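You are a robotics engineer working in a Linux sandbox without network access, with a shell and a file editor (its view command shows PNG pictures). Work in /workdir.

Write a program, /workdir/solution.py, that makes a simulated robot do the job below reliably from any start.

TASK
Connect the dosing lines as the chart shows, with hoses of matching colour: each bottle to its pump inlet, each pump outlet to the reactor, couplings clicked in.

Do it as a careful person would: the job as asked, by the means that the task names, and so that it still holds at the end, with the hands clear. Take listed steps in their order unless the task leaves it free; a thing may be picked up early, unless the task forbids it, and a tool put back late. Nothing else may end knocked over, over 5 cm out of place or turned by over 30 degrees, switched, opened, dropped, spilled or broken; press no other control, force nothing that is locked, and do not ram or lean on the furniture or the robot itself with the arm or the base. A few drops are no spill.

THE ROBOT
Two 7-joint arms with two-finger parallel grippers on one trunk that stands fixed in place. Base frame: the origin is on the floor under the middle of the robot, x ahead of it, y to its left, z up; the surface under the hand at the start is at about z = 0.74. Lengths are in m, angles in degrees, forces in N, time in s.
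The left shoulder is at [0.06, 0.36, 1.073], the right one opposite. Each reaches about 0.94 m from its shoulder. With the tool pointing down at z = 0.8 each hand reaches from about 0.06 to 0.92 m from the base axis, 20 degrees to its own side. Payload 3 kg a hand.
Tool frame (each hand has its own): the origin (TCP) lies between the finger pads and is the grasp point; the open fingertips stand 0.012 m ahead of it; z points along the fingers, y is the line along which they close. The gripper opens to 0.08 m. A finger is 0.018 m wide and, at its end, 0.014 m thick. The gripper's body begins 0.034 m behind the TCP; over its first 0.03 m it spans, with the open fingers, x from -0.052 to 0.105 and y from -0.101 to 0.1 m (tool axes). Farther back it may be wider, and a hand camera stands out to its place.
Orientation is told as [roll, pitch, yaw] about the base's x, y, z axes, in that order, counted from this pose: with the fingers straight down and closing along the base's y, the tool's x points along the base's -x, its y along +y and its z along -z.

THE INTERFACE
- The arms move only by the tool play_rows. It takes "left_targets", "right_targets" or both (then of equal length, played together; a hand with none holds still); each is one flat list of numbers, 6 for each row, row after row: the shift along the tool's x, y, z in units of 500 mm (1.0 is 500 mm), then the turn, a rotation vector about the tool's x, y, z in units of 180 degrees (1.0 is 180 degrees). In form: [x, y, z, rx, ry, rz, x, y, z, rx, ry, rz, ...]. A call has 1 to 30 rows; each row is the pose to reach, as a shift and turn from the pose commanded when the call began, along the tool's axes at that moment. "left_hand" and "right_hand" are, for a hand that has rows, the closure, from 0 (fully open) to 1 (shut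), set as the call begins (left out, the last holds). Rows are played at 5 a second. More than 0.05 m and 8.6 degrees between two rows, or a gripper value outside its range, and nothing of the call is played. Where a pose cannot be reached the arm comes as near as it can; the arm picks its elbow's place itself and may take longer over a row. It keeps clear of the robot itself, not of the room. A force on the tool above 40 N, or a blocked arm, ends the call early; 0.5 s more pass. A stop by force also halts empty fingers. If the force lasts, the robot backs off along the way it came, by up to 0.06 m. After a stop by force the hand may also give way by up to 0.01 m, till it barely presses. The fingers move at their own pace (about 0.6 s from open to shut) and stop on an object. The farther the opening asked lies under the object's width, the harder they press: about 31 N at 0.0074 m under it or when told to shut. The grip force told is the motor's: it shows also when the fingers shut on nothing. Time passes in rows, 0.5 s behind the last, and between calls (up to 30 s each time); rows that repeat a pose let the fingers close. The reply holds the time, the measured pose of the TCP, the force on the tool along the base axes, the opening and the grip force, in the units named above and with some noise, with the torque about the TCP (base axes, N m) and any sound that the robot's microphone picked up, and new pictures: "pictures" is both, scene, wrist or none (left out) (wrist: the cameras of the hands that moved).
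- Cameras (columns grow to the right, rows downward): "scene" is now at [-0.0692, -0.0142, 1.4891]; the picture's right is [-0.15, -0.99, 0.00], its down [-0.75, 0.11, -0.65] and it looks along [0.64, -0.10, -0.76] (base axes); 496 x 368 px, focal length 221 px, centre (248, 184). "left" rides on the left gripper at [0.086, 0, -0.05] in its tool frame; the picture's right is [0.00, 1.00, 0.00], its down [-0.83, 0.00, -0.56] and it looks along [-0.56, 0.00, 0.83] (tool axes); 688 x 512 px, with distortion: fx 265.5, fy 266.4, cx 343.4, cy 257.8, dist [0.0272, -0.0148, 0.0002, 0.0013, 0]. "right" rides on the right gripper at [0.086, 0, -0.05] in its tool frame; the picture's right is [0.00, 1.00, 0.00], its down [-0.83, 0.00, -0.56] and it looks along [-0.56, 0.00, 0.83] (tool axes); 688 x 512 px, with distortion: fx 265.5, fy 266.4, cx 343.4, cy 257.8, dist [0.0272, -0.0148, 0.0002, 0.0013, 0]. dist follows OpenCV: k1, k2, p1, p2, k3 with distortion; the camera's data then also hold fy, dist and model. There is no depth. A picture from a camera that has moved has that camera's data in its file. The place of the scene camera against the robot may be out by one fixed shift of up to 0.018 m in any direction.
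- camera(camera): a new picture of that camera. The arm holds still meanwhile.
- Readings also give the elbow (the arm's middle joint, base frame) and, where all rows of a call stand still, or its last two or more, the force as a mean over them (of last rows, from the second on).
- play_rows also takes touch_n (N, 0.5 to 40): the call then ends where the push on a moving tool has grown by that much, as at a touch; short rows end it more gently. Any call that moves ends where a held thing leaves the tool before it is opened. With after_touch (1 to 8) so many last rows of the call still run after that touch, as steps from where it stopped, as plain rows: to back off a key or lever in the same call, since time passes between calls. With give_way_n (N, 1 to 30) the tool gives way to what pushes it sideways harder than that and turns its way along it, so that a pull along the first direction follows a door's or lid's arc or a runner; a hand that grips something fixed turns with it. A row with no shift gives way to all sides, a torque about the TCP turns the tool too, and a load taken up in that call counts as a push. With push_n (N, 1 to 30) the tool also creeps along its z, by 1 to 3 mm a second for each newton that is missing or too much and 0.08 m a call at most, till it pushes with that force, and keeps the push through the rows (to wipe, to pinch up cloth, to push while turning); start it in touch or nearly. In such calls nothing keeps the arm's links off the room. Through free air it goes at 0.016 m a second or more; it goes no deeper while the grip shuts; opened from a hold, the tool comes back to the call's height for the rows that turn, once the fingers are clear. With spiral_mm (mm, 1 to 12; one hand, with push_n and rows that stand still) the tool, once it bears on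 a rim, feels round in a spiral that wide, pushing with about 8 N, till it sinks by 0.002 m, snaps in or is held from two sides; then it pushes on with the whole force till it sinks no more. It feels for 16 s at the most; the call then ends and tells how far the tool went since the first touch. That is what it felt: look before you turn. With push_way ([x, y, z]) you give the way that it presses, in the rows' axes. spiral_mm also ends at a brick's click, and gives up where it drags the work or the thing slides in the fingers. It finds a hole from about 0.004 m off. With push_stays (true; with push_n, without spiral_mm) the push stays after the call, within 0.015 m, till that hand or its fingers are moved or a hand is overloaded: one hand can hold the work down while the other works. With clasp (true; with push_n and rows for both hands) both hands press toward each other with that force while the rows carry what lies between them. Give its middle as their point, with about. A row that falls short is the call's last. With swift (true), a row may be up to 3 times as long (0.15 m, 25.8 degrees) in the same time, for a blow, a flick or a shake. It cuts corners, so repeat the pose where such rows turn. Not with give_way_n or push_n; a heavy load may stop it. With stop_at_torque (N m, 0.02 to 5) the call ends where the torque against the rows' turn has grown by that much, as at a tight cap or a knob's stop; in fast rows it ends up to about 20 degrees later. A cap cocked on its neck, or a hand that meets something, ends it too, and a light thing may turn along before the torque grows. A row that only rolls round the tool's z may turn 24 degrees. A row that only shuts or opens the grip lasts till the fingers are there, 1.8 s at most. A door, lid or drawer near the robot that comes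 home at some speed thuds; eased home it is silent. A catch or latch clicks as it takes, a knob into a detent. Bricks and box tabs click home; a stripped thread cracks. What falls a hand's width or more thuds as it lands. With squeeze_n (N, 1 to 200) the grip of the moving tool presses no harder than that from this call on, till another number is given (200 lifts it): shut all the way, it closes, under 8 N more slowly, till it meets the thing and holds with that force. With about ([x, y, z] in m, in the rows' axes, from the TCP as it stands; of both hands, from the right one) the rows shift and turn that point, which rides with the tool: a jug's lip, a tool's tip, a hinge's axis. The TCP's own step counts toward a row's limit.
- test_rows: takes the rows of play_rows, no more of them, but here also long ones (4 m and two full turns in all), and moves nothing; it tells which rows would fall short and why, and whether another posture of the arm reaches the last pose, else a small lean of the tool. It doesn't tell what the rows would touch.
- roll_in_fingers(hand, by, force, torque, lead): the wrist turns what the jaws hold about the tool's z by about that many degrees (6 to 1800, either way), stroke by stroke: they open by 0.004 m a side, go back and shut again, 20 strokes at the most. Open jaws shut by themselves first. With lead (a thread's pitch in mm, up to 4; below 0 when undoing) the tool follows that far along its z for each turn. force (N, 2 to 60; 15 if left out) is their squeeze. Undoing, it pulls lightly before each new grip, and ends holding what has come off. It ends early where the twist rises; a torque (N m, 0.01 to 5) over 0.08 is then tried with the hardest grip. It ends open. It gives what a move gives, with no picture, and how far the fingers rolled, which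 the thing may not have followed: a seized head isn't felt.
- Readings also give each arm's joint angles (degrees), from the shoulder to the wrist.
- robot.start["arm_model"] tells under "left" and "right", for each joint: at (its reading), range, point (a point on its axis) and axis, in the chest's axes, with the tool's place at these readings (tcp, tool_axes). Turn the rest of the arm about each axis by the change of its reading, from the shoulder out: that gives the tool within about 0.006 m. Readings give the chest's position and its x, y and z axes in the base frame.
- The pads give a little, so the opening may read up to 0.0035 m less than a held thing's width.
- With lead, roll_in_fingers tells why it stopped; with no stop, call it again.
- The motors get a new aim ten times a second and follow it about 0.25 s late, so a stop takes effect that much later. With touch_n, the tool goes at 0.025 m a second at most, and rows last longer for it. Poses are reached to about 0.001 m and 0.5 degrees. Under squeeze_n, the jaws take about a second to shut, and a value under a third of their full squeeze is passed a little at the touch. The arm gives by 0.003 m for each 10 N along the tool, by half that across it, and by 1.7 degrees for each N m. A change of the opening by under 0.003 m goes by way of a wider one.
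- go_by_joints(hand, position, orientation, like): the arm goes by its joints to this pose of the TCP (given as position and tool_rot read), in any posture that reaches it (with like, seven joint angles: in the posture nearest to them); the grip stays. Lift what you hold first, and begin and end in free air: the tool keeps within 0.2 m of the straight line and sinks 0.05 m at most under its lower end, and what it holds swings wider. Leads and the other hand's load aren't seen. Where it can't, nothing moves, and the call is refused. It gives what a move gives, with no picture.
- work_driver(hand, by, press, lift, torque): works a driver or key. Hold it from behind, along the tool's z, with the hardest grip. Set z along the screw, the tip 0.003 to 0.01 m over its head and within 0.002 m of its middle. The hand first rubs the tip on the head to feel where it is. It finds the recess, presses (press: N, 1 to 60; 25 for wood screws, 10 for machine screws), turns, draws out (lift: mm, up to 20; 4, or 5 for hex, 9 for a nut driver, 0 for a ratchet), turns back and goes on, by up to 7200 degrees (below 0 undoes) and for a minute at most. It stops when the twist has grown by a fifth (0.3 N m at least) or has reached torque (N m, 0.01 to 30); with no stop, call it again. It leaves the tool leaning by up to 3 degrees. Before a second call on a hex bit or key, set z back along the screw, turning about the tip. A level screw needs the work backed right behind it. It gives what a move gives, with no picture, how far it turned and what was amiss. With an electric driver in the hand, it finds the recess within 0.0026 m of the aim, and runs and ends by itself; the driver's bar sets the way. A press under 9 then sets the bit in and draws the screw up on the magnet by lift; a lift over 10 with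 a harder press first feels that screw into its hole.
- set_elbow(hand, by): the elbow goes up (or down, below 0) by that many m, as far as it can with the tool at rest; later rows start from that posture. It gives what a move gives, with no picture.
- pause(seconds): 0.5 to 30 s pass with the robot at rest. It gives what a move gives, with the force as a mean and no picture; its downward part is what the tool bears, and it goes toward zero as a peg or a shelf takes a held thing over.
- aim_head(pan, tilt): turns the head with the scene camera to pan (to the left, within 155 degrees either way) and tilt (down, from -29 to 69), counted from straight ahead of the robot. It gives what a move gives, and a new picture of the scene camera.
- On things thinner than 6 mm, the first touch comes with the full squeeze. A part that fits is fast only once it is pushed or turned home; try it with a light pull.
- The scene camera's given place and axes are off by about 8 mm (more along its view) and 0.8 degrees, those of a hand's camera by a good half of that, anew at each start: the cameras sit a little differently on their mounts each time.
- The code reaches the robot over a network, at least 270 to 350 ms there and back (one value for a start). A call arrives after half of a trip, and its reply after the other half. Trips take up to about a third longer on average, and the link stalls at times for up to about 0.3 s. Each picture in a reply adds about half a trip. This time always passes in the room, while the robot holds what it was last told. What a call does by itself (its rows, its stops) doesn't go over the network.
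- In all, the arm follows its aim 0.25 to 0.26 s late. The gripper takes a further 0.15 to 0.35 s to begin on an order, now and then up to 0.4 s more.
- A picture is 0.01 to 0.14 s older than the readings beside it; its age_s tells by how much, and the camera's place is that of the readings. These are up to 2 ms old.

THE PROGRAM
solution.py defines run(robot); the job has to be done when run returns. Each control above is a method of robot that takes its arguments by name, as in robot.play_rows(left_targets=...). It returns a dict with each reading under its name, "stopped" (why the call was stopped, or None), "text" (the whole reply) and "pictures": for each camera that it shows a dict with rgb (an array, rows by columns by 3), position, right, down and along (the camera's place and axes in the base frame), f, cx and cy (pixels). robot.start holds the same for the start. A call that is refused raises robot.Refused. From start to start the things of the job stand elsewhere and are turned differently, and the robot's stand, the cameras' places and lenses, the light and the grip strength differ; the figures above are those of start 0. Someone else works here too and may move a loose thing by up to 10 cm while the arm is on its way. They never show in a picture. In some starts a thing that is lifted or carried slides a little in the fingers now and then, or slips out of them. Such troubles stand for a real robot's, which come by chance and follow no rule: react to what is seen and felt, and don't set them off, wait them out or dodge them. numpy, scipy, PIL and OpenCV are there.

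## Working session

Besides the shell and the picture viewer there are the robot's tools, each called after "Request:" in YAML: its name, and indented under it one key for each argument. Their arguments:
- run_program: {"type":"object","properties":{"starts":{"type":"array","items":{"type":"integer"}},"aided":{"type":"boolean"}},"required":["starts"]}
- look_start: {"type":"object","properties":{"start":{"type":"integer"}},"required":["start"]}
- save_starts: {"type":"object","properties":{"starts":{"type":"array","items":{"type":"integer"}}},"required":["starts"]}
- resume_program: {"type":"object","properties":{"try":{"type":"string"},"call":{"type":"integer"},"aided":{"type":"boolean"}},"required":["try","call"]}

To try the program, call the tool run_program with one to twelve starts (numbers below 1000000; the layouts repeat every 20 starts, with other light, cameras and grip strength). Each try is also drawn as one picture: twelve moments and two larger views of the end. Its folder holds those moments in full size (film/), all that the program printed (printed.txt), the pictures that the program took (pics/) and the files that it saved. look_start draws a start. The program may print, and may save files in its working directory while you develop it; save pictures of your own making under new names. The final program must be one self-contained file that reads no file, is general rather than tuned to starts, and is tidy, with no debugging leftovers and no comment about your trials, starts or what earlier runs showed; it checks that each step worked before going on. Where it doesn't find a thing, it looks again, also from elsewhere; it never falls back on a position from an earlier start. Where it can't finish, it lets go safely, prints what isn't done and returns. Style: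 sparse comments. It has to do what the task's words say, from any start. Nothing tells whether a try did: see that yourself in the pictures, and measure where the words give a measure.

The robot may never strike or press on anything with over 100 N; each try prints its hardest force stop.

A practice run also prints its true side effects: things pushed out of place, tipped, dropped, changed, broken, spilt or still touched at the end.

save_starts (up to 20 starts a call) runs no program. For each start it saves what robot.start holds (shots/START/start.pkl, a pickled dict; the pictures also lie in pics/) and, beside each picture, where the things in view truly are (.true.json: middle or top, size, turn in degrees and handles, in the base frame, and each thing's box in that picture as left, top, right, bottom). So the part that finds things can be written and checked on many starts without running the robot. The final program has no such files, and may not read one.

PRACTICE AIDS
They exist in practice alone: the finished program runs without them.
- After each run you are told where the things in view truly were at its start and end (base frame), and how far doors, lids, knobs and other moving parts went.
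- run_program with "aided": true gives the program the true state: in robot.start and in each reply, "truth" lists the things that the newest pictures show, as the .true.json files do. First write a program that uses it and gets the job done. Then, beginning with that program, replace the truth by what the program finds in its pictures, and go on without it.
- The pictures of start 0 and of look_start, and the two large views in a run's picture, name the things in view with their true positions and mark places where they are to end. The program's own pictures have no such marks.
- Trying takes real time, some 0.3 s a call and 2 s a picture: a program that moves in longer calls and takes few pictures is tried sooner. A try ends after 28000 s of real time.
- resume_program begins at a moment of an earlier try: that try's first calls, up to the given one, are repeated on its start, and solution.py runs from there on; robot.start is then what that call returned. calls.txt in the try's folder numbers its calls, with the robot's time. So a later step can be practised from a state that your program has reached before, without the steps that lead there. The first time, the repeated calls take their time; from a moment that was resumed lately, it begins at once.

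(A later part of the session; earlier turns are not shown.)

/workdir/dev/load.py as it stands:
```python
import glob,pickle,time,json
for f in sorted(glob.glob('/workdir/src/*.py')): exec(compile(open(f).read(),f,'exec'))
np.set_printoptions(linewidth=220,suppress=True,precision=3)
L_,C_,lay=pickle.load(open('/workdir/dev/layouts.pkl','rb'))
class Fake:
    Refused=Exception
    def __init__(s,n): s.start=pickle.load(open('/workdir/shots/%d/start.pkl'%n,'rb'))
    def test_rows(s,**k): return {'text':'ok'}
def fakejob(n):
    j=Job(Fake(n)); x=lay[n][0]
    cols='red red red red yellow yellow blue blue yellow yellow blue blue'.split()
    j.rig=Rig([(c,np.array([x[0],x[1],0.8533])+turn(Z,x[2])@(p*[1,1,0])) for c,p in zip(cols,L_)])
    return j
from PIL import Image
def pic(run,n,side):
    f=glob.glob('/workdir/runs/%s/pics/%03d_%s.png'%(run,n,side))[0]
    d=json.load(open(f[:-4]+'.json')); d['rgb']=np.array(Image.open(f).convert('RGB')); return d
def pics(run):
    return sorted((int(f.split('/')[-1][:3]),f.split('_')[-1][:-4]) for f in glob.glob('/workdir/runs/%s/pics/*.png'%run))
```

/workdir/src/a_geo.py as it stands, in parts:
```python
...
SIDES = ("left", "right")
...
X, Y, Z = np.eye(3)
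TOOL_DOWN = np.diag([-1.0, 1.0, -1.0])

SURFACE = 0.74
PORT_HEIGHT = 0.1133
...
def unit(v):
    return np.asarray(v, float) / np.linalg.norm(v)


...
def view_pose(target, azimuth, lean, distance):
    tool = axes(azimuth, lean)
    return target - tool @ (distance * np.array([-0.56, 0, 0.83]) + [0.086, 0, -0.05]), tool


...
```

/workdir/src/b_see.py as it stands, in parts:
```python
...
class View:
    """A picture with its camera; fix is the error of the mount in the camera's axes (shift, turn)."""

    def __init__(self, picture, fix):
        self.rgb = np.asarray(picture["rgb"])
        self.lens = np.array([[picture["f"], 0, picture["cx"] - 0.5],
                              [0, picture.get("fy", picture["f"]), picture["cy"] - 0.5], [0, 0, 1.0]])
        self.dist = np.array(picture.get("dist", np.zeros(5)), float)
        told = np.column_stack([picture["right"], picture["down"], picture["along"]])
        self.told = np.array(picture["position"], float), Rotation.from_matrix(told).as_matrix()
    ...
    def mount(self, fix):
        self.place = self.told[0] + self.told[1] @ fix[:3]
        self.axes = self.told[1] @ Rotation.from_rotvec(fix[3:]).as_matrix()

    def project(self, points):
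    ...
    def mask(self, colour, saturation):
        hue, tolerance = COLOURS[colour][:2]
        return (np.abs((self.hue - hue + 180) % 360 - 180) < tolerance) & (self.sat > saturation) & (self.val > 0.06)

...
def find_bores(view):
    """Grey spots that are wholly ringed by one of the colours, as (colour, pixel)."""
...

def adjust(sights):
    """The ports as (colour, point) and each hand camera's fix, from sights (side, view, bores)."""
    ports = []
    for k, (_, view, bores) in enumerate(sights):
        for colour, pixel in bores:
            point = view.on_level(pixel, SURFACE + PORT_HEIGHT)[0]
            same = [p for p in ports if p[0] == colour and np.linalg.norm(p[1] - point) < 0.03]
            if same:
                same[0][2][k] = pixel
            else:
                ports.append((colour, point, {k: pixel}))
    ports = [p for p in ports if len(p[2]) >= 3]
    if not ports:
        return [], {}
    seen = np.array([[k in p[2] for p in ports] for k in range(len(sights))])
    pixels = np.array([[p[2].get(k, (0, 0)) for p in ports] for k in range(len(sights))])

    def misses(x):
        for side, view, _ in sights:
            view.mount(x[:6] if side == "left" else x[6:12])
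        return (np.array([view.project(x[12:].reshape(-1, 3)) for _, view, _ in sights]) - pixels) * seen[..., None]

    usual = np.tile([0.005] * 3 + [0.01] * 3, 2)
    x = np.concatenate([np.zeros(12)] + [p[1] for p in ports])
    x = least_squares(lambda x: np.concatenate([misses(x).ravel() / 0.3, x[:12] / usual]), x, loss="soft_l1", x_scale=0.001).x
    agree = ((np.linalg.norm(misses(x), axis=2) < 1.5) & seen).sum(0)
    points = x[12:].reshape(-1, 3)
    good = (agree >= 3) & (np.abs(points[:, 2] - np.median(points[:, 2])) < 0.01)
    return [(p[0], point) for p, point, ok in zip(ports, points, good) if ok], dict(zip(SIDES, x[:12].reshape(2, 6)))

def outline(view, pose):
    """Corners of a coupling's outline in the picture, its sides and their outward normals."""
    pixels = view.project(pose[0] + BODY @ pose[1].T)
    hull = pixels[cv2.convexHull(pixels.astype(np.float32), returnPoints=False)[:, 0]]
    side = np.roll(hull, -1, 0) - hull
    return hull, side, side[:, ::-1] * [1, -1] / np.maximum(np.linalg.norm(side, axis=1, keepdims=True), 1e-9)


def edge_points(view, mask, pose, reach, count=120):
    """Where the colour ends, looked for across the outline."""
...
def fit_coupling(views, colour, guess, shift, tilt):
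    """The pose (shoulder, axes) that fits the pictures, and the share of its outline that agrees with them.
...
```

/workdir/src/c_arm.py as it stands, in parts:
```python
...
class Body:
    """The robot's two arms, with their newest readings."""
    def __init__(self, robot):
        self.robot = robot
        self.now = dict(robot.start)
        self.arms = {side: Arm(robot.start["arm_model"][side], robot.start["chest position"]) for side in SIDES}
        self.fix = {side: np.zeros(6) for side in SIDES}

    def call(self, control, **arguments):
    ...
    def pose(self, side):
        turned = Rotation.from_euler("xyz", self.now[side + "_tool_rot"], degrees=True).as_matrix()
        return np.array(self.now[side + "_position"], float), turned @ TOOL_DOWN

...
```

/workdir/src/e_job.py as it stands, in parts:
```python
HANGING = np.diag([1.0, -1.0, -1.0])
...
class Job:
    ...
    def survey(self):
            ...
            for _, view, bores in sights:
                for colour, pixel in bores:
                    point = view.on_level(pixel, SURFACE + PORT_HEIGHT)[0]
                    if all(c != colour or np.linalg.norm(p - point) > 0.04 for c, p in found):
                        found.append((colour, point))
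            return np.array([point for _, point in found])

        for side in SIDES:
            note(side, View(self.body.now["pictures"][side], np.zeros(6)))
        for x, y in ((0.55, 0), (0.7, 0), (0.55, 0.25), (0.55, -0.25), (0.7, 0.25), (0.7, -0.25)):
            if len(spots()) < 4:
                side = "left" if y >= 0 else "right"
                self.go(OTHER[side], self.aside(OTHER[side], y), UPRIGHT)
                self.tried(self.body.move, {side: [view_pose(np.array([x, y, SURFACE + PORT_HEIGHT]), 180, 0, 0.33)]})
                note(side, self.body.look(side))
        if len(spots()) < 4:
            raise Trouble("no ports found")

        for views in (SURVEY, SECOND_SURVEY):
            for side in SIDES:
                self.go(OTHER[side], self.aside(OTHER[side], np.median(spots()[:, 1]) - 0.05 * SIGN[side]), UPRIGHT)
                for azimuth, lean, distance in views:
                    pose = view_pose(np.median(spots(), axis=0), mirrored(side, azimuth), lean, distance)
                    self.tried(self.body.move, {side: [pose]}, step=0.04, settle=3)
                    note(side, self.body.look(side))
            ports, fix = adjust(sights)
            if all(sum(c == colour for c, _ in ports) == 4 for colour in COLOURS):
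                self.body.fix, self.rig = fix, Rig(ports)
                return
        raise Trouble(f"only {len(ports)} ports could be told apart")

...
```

```bash
cd /workdir
python3 - <<'EOF'
import re
p='/workdir/src/b_see.py'; s=open(p).read()
s=s.replace('''"""A picture with its camera; fix is the error of the mount in the camera's axes (shift, turn)."""''','''"""A picture with its camera; fix is the camera's error: shift and turn in its own axes, shift in the base's."""''')
s=s.replace('''        self.place = self.told[0] + self.told[1] @ fix[:3]
        self.axes = self.told[1] @ Rotation.from_rotvec(fix[3:]).as_matrix()''','''        self.place = self.told[0] + self.told[1] @ fix[:3] + fix[6:]
        self.axes = self.told[1] @ Rotation.from_rotvec(fix[3:6]).as_matrix()''')
s=s.replace('''def adjust(sights):
    """The ports as (colour, point) and each hand camera's fix, from sights (side, view, bores)."""''','''def adjust(sights, fix):
    """The ports as (colour, point) and a better fix for each hand's camera, from sights (side, view, bores)."""''')
s=s.replace('''        return [], {}
''','''        return [], fix
''')
s=s.replace('''    def misses(x):
        for side, view, _ in sights:
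            view.mount(x[:6] if side == "left" else x[6:12])
        return (np.array([view.project(x[12:].reshape(-1, 3)) for _, view, _ in sights]) - pixels) * seen[..., None]

    usual = np.tile([0.005] * 3 + [0.01] * 3, 2)
    x = np.concatenate([np.zeros(12)] + [p[1] for p in ports])
    x = least_squares(lambda x: np.concatenate([misses(x).ravel() / 0.3, x[:12] / usual]), x, loss="soft_l1", x_scale=0.001).x
    agree = ((np.linalg.norm(misses(x), axis=2) < 1.5) & seen).sum(0)
    points = x[12:].reshape(-1, 3)
    good = (agree >= 3) & (np.abs(points[:, 2] - np.median(points[:, 2])) < 0.01)
    return [(p[0], point) for p, point, ok in zip(ports, points, good) if ok], dict(zip(SIDES, x[:12].reshape(2, 6)))''','''    def fixes(x):
        return {side: fix[side] + change for side, change in zip(SIDES, x[:18].reshape(2, 9))}

    def misses(x):
        for side, view, _ in sights:
            view.mount(fixes(x)[side])
        return (np.array([view.project(x[18:].reshape(-1, 3)) for _, view, _ in sights]) - pixels) * seen[..., None]

    usual = np.tile(np.repeat([0.006, 0.012, 0.0003], 3), 2)
    x = np.concatenate([np.zeros(18)] + [p[1] for p in ports])
    x = least_squares(lambda x: np.concatenate([misses(x).ravel() / 0.2, x[:18] / usual]), x, loss="soft_l1", x_scale=0.001).x
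    agree = ((np.linalg.norm(misses(x), axis=2) < 1.5) & seen).sum(0)
    points = x[18:].reshape(-1, 3)
    good = (agree >= 3) & (np.abs(points[:, 2] - np.median(points[:, 2])) < 0.01)
    return [(p[0], point) for p, point, ok in zip(ports, points, good) if ok], fixes(x)''')
open(p,'w').write(s)
p='/workdir/src/a_geo.py'; s=open(p).read()
s=s.replace('''TOOL_DOWN = np.diag([-1.0, 1.0, -1.0])
''','''TOOL_DOWN = np.diag([-1.0, 1.0, -1.0])
CAMERA = np.array([0.086, 0, -0.05])
''').replace("+ [0.086, 0, -0.05]), tool","+ CAMERA), tool")
open(p,'w').write(s)
p='/workdir/src/c_arm.py'; s=open(p).read()
s=s.replace('''        self.fix = {side: np.zeros(6) for side in SIDES}
''','''        self.fix = {}
        for side in SIDES:
            place, frame = self.pose(side)
            self.fix[side] = np.r_[np.zeros(6), place + frame @ CAMERA - robot.start["pictures"][side]["position"]]
''')
open(p,'w').write(s)
p='/workdir/src/e_job.py'; s=open(p).read()
s=s.replace('View(self.body.now["pictures"][side], np.zeros(6))','View(self.body.now["pictures"][side], self.body.fix[side])').replace("adjust(sights)","adjust(sights, self.body.fix)")
open(p,'w').write(s)
EOF
cat > dev/t27.py <<'EOF'
exec(open('dev/load.py').read())
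np.set_printoptions(precision=2)
run='016_start12'
_,lines,log=pickle.load(open('runs/016_start12/log.pkl','rb'))
b=Body(Fake(12))
PP=[(n,s) for n,s in pics(run) if s!='scene']
S=[(s,View(pic(run,n,s),b.fix[s])) for n,s in PP[:10]]; S=[(s,v,find_bores(v)) for s,v in S]
ports,fix=adjust(S,b.fix); print({s:fix[s]*1000 for s in SIDES}); print(np.array([p[1] for p in ports])*1000)
C=[l for l in log if l[1]=='camera']
for (n,s),(k,control,who,r) in zip(PP[2:],C):
    if k<33: continue
    v=View(pic(run,n,s),fix[s]); p=np.array(r[s+'_position'])
    t=min([t for t in r['truth'] if t['name']=='blue coupling'],key=lambda t:np.linalg.norm(t['centre']-p))
    c,q=fit_coupling([v],'blue',(np.array(t['centre'])-0.006*Z,HANGING),0.004,3)
    e=c[0]-0.006*c[1][:,2]-t['centre']; d=unit(t['centre']-v.place)
    print(k,s,e*1000,'depth %.1f'%(e@d*1000),'tilt %.1f'%np.degrees(np.arccos(-c[1][2,2])),t['tilt'],'q %.2f'%q)
EOF
python3 dev/t27.py
```

```text
{'left': array([-2.73,  2.54, -3.86, -1.39, -0.92,  2.36, -0.45, -0.69,  0.01]), 'right': array([-6.91,  4.64, -6.69,  0.02, -1.81,  0.65,  1.15, -0.81, -2.41])}
[[ 484.74   65.01  851.57]
 [ 534.61  185.01  852.47]
 [ 538.74   65.05  851.49]
 [ 538.79  -24.96  851.48]
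 [ 596.62  185.08  852.38]
 [ 472.63  184.95  852.58]
 [ 592.79   65.08  851.45]
 [ 484.8   -25.01  851.56]
 [ 563.52 -151.45  851.45]
 [ 534.88 -101.99  851.43]
 [ 506.39 -151.54  851.38]
 [ 592.81  -24.9   851.41]]
33 right [-0.04  0.49 -2.24] depth 0.5 tilt 0.3 0 q 0.99
35 right [ 0.17  1.1  -1.51] depth 1.1 tilt 0.7 0 q 0.97
37 right [ 0.06  0.94 -1.71] depth 1.0 tilt 1.6 0 q 0.95
39 right [ 0.93  1.11 -1.85] depth 1.3 tilt 1.4 0 q 0.80
46 left [-0.3   0.32 -1.94] depth -0.3 tilt 0.9 3 q 0.98
48 left [-0.4   0.25 -2.22] depth -0.4 tilt 1.4 3 q 0.98
50 left [-0.32  0.15 -1.88] depth -0.3 tilt 1.3 2 q 0.94
52 left [ 0.43  0.06 -1.78] depth 0.0 tilt 1.4 2 q 0.67
54 left [ 0.59 -0.22 -1.56] depth 0.4 tilt 0.8 1 q 0.61
55 right [ 0.38  1.9  -2.02] depth 2.1 tilt 1.3 3 q 0.73
63 left [ 2.02 -0.33 -1.24] depth 2.0 tilt 1.8 2 q 0.64
69 left [ 2.85 -0.6  -0.74] depth 2.8 tilt 1.6 5 q 0.64
76 left [ 0.3  -0.59 -1.4 ] depth 0.6 tilt 1.1 2 q 0.81
77 right [ 0.55  1.28 -1.21] depth 1.4 tilt 1.3 3 q 0.72
80 left [ 0.2  -1.61 -1.28] depth 1.6 tilt 0.6 2 q 0.82
81 right [ 0.86  1.76 -2.04] depth 2.0 tilt 0.3 3 q 0.65
```

```bash
cd /workdir && cat >> dev/t27.py <<'EOF'
crops=[]
for (n,s),(k,control,who,r) in zip(PP[2:],C):
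    if k not in (37,39,52,54,55,63,69,80): continue
    v=View(pic(run,n,s),fix[s]); p=np.array(r[s+'_position'])
    t=min([t for t in r['truth'] if t['name']=='blue coupling'],key=lambda t:np.linalg.norm(t['centre']-p))
    c,q=fit_coupling([v],'blue',(np.array(t['centre'])-0.006*Z,HANGING),0.004,3)
    hull,_,_=outline(v,c); m=hull.mean(0).round(); K=3
    im=cv2.resize(cv2.getRectSubPix(v.rgb,(131,171),tuple(map(float,m+[0,10]))),None,fx=K,fy=K,interpolation=cv2.INTER_CUBIC)
    f=lambda px:((px-m-[0,10]+[65,85]+0.5)*K-0.5)
    for e in edge_points(v,v.mask('blue',0.3),c,2): cv2.circle(im,tuple(f(e).round().astype(int).tolist()),1,(255,0,0),-1)
    cv2.polylines(im,[(f(hull)*16).round().astype(np.int32)],True,(0,255,0),1,cv2.LINE_AA,4); cv2.putText(im,str(k),(5,20),0,0.7,(255,255,0),2)
    crops.append(im)
cv2.imwrite('dev/a.png',np.vstack([np.hstack(crops[:4]),np.hstack(crops[4:])])[...,::-1])
EOF
python3 dev/t27.py >/dev/null
```

```text
(no output)
```

View /workdir/dev/a.png

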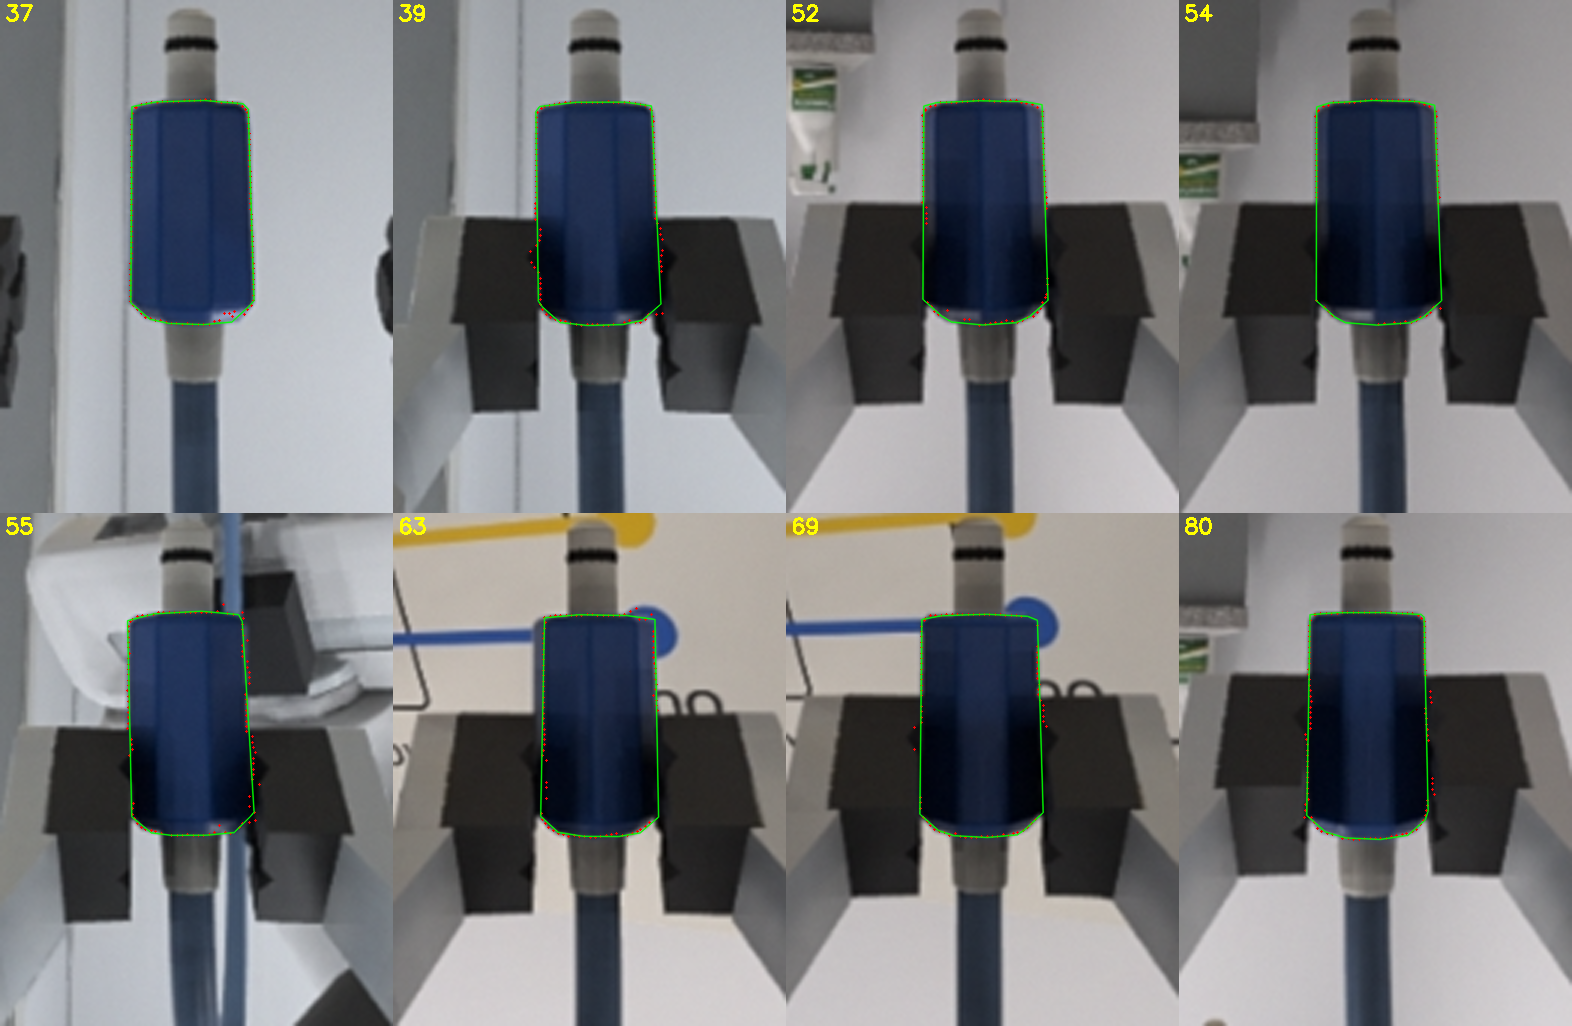

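```bash
cd /workdir && cat dev/e9.py | sed -n 1,129p | cut -c1-200 | head -140; grep -n "stopped in row\|side effect\|left the\|held thing" -r runs/*/printed.txt | cut -c1-330 | sort -u -t: -k3 | head -20
```

```text
PUMP = np.array([0.6502, -0.1366, 0.8533])
YAW = 1.1
LOCAL = {("red", "in"): (-0.054, 0.045), ("yellow", "in"): (0, 0.045), ("blue", "in"): (0.054, 0.045),
         ("red", "out"): (-0.054, -0.045), ("yellow", "out"): (0, -0.045), ("blue", "out"): (0.054, -0.045),
         ("blue", "bottle"): (-0.066, 0.165), ("red", "bottle"): (-0.004, 0.165), ("yellow", "bottle"): (0.058, 0.165),
         ("yellow", "reactor"): (-0.004, -0.122), ("blue", "reactor"): (-0.033, -0.1715), ("red", "reactor"): (0.024, -0.1714)}
OTHER = {"left": "right", "right": "left"}
SG = {"left": 1, "right": -1}


def port(c, k):
    return PUMP + rot(Z, YAW) @ np.array([*LOCAL[c, k], 0.001 * (k == "bottle")])


def coup(b, name, near):
    k = [t for t in b.r["truth"] if t["name"] == name + " coupling"]
    t = min(k, key=lambda t: np.linalg.norm(np.array(t["centre"]) - near))
    print("   coupling", t["centre"], t.get("tilt"), "expected", np.round(near, 3))
    return np.array(t["centre"])


def brief(b, s, tag):
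    print(tag, b.r["clock"], s, b.r[s + "_position"], "F", b.r[s + "_contact_force"], b.r[s + "_finger_gap"], b.r["stopped"], np.round(b.r[s + "_joint angles"]), b.r.get("heard"), b.r.get("the %s tool


def az_of(s, a):
    return a if s == "left" else 360 - a


def take(b, s, colour, near):
    az = az_of(s, 105)
    b.look(s)
    g = hold_pose(coup(b, colour, near) - 0.007 * Z, -Z, azim(az), s=0.025)
    b.move(**{s: up(g, 0.04 * azim(az)), s + "_hand": 0.4}, pictures="wrist")
    g = hold_pose(coup(b, colour, near) - 0.007 * Z, -Z, azim(az), s=0.025)
    b.move(**{s: g}, step=0.012, pictures="wrist")
    b.grip(**{s: 1.0}, squeeze_n=200, pictures="wrist")
    p, A = b.pose(s)
    b.inhand[s] = A.T @ (coup(b, colour, near) - 0.007 * Z - p)
    brief(b, s, "taken")


def at(b, s, pt, az):
    A = hold_pose(np.zeros(3), -Z, azim(az))[1]
    return np.array(pt) - A @ b.inhand[s], A


def fetch(b, colour, h):
    t, sg = OTHER[h], SG[h]
    xt, zt = np.clip(PUMP[0] - 0.19, 0.40, 0.48), 1.05
    b.look("scene")
    hose = [k for k in b.r["truth"] if k["name"] == colour + " hose" and sg * (k["centre"][1] - PUMP[1]) > 0 and k["centre"][2] < 0.77][0]
    ends = sorted((np.array(hose["corners"][i]) for i in (0, 2)), key=lambda p: -sg * p[1])
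    d = unit(ends[0] - ends[1])
    gp = ends[0] - 0.06 * d
    g = (np.array([gp[0], gp[1], 0.759]), frame(np.degrees(np.arctan2(d[1], d[0])), 0))
    t1 = np.array([xt, 0.05 * sg, zt])
    w = hold_pose(t1 + 0.1 * azim(az_of(t, 105)), -Z, azim(az_of(t, 105)), s=0.025)
    b.move(**{h: [(np.array([gp[0], gp[1], 1.1]), g[1]), up(g, 0.15)], t: up(w, 0.05), h + "_hand": 0.65})
    b.move(**{h: up(g, 0.04), t: w}, pictures="wrist")
    b.move(**{h: g}, step=0.015)
    b.grip(**{h: 1.0}, squeeze_n=15)
    brief(b, h, "tube")
    b.move(**{h: [up(g, 0.1), (np.array([xt, gp[1], 1.15]), g[1]), (t1 + [0, sg * 0.075, 0.25], frame(az_of(h, 85), 0))]}, step=0.03, hold=10, pictures="scene")
    brief(b, h, "shown")
    take(b, t, colour, t1)
    b.grip(**{h: 0.4})
    b.move(**{h: up(b.pose(h), np.array([0, sg * 0.1, 0.05]))})
    t2 = np.array([xt, -0.05 * sg, zt])
    w = hold_pose(t2 + 0.1 * azim(az_of(h, 105)), -Z, azim(az_of(h, 105)), s=0.025)
    b.move(**{t: at(b, t, t2 + [0, -sg * 0.08, 0.235], az_of(t, 100)), h: up(w, np.array([0, sg * 0.1, 0.1]))}, step=0.025, pictures="scene")
    b.move(**{h: w}, hold=10, pictures="scene")
    brief(b, t, "shown")
    take(b, h, colour, t2)


def plug(b, s, P, az):
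    o = azim(az)
    b.move(**{s: at(b, s, P + 0.02 * Z, az)}, step=0.012, hold=2, pictures="both")
    brief(b, s, "over")
    A = b.pose(s)[1]
    b.keep(b.robot.play_rows(**{s + "_targets": [0.0] * 6 * 5}, push_n=18, push_way=list(A.T @ -Z), spiral_mm=5, pictures="both"))
    brief(b, s, "pushed")
    p = b.pose(s)
    b.grip(**{s: 0.6})
    b.move(**{s: [up(p, 0.02 * Z + 0.015 * o), up(p, 0.05 * Z + 0.05 * o)]}, step=0.02, pictures="wrist")
    brief(b, s, "off")


def line(b, colour, h, azp, azo):
    fetch(b, colour, h)
    t = OTHER[h]
    P, Q = (port(colour, "in"), port(colour, "bottle")) if h == "left" else (port(colour, "out"), port(colour, "reactor"))
    azp, azo = az_of(t, azp), az_of(h, azo)
    xt = b.pose(h)[0][0]
    mid = (P + Q) / 2
    sg = SG[h]
    b.move(**{t: [at(b, t, [xt + 0.02, mid[1] - sg * 0.09, 1.1], az_of(t, 120)), at(b, t, P + 0.2 * Z + 0.02 * azim(azp), azp), at(b, t, P + 0.06 * Z + 0.03 * azim(azp), azp)],
              h: [at(b, h, [xt + 0.02, mid[1] + sg * 0.09, 1.1], az_of(h, 100)), at(b, h, Q + 0.2 * Z + 0.04 * azim(azo), azo), at(b, h, Q + 0.1 * Z + 0.05 * azim(azo), azo)]}, step=0.025, pictures="b
    brief(b, t, "carried")
    brief(b, h, "carried")
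    plug(b, t, P, azp)
    p = b.pose(t)
    b.move(**{t: up(p, 0.08 * Z + 0.05 * azim(azp))})
    b.move(**{h: at(b, h, Q + 0.05 * Z + 0.02 * azim(azo), azo)}, step=0.02)
    plug(b, h, Q, azo)
    home(b)


def home(b):
    w = {s: hold_pose(np.array([0.45, SG[s] * 0.2, 1.15]), -Z, azim(az_of(s, 110))) for s in SIDES}
    b.move(**{s: [(np.array([*b.pose(s)[0][:2], 1.1]) - 0.03 * b.pose(s)[1][:, 2] * [1, 1, 0], b.pose(s)[1]), w[s]] for s in SIDES}, pictures="both")


def run(robot):
    b = Bot(robot)
    b.inhand = {}
    b.keep(robot.pause(seconds=0.5))
    p = b.pose("left")
    b.grip(left=0.6)
    b.move(left=[up(p, 0.02 * Z + 0.015 * azim(100)), up(p, 0.05 * Z + 0.05 * azim(100))], step=0.02)
    home(b)
    try:
        line(b, "blue", "right", 160, 95)
        line(b, "yellow", "right", 150, 55)
        line(b, "yellow", "left", 155, 95)
    finally:
        b.save()
runs/011_start0/printed.txt:24:   >> stopped in row 5 (left hand): it sank and bears again, or is held from two sides; the commanded pose is now the measured one
runs/011_start0/printed.txt:25:   keys ['stopped', 'text', 'the left tool went since the first touch', 'heard', 'stopped in row 5 (left hand)', 'truth', 'pictures']
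runs/016_start12/printed.txt:20:  #28 59.0 pick/_logged l [0.396 0.343 0.758] q[   8   17    0  163   21    0 -103] F[0 0 0] g0.0281  stopped in row 7 (left hand): the force on the tool changed by as much as was asked; the commanded pose now lies on the row's line, as far along as th 
runs/016_start12/printed.txt:53:  #59 116.3 plug/_logged l [ 0.584 -0.02   0.877] q[  76   39  -34  107  133    0 -102] F[ 1 -1  0] g0.0150 snap stopped in row 5 (left hand): it sank and bears again, or is held from two sides; the commanded pose is now the measured one [[-0.0008, -0.0005, -0.0065]]
runs/016_start12/printed.txt:59:  #65 135.2 plug/_logged l [ 0.585 -0.021  0.876] q[ 77  40 -35 108 131   2 -98] F[-4  0  2] g0.0150 snap stopped in row 5 (left hand): it sank and bears again, or is held from two sides; the commanded pose is now the measured one [[0.0017, -0.0015, -0.0147]]
runs/016_start12/printed.txt:65:  #71 150.0 plug/_logged l [ 0.583 -0.02   0.872] q[ 81  41 -39 109 132   4 -98] F[-3  0  1] g0.0150 snap stopped in row 5 (left hand): the force on the tool passed its limit at 40 N (the readings are from after the stop); the commanded pose is now the mea [[0.0003, -0.0004, -0.0156]]
runs/006_start0/printed.txt:23:STOPPED stopped in row 10 (left hand): the force on the tool changed by as much as was asked; the 
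runs/006_start0/printed.txt:13:STOPPED stopped in row 11 (left hand): the force on the tool changed by as much as was asked; the 
runs/006_start0/printed.txt:11:STOPPED stopped in row 13 (left hand): the force on the tool changed by as much as was asked; the 
runs/006_start0/printed.txt:17:STOPPED stopped in row 13 (left hand): the force on the tool passed its limit at 40 N (the reading
runs/005_start0/printed.txt:14:STOPPED stopped in row 14 (left hand): the force on the tool changed by as much as was asked; the commanded pose now lies on the row's line, as far along as the tool got
runs/007_start0/printed.txt:1:STOPPED stopped in row 3 (right hand): the force on the tool passed its limit at 40 N (the reading
runs/006_start0/printed.txt:25:STOPPED stopped in row 8 (left hand): the force on the tool changed by as much as was asked; the c
runs/007_start0/printed.txt:3:clock: 7.3 | left_position: [0.4496, 0.3, 1.0502] | left_tool_rot: [0.0, 0.0, 0.0] | left_contact_force: [-0.2, -0.5, -0.2] | left_finger_gap: 0.0801 | left_grasp_force: 0.1 | left_joint angles: [13.0, -25.7, -4.0, 148.0, -2.1, 57.6, 10.5] | right_position: [0.501, -0.2072, 0.795] | right_tool_rot: 
runs/012_start0/printed.txt:15:pushed 187.8 left [0.6968, -0.1783, 0.8784] F [-0.8, 0.5, 0.6] 0.0148 stopped in row 5 (left hand): it sank and bears again, or is held from two sides; the commanded pose is now the measured one [ 61.  58. -28.  81. -10.   4.  44.] snap [-0.0004, -0.0002, -0.0086]
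runs/012_start0/printed.txt:18:pushed 215.2 right [0.618, -0.3211, 0.8762] F [1.9, 1.4, 0.7] 0.0147 stopped in row 5 (right hand): it sank and bears again, or is held from two sides; the commanded pose is now the measured one [  32.   31.  -43.  120.   76.   71. -142.] snap [-0.0014, -0.0017, -0.0092]
runs/012_start0/printed.txt:34:pushed 287.6 left [0.6442, -0.1778, 0.8774] F [-0.8, -0.3, 1.3] 0.0149 stopped in row 5 (left hand): it sank and bears again, or is held from two sides; the commanded pose is now the measured one [ 77.  59. -35.  85.  77.   4. -38.] snap [-0.0002, 0.0, -0.0064]
runs/012_start0/printed.txt:37:pushed 301.7 right [0.6552, -0.267, 0.8812] F [-0.4, -0.3, 1.3] 0.0152 stopped in row 5 (right hand): it sank and bears again, or is held from two sides; the commanded pose is now the measured one [  27.   48.  -39.   88.   57.   97. -153.] snap [-0.0001, 0.0001, -0.0086]
runs/012_start0/printed.txt:53:pushed 367.2 right [0.6419, -0.0952, 0.8779] F [0.3, -0.6, 1.4] 0.0149 stopped in row 5 (right hand): it sank and bears again, or is held from two sides; the commanded pose is now the measured one [ 12.  32.  17. 130.  16. -28. -20.] snap [-0.0002, -0.0001, -0.0086]
runs/012_start0/printed.txt:56:pushed 392.8 left [0.707, 0.0389, 0.8801] F [-1.0, 0.8, 1.9] 0.015 stopped in row 5 (left hand): it sank and bears again, or is held from two sides; the commanded pose is now the measured one [  59.   56.  -54.   94.   99.   74. -118.] snap [0.0028, -0.0005, -0.0073]
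```

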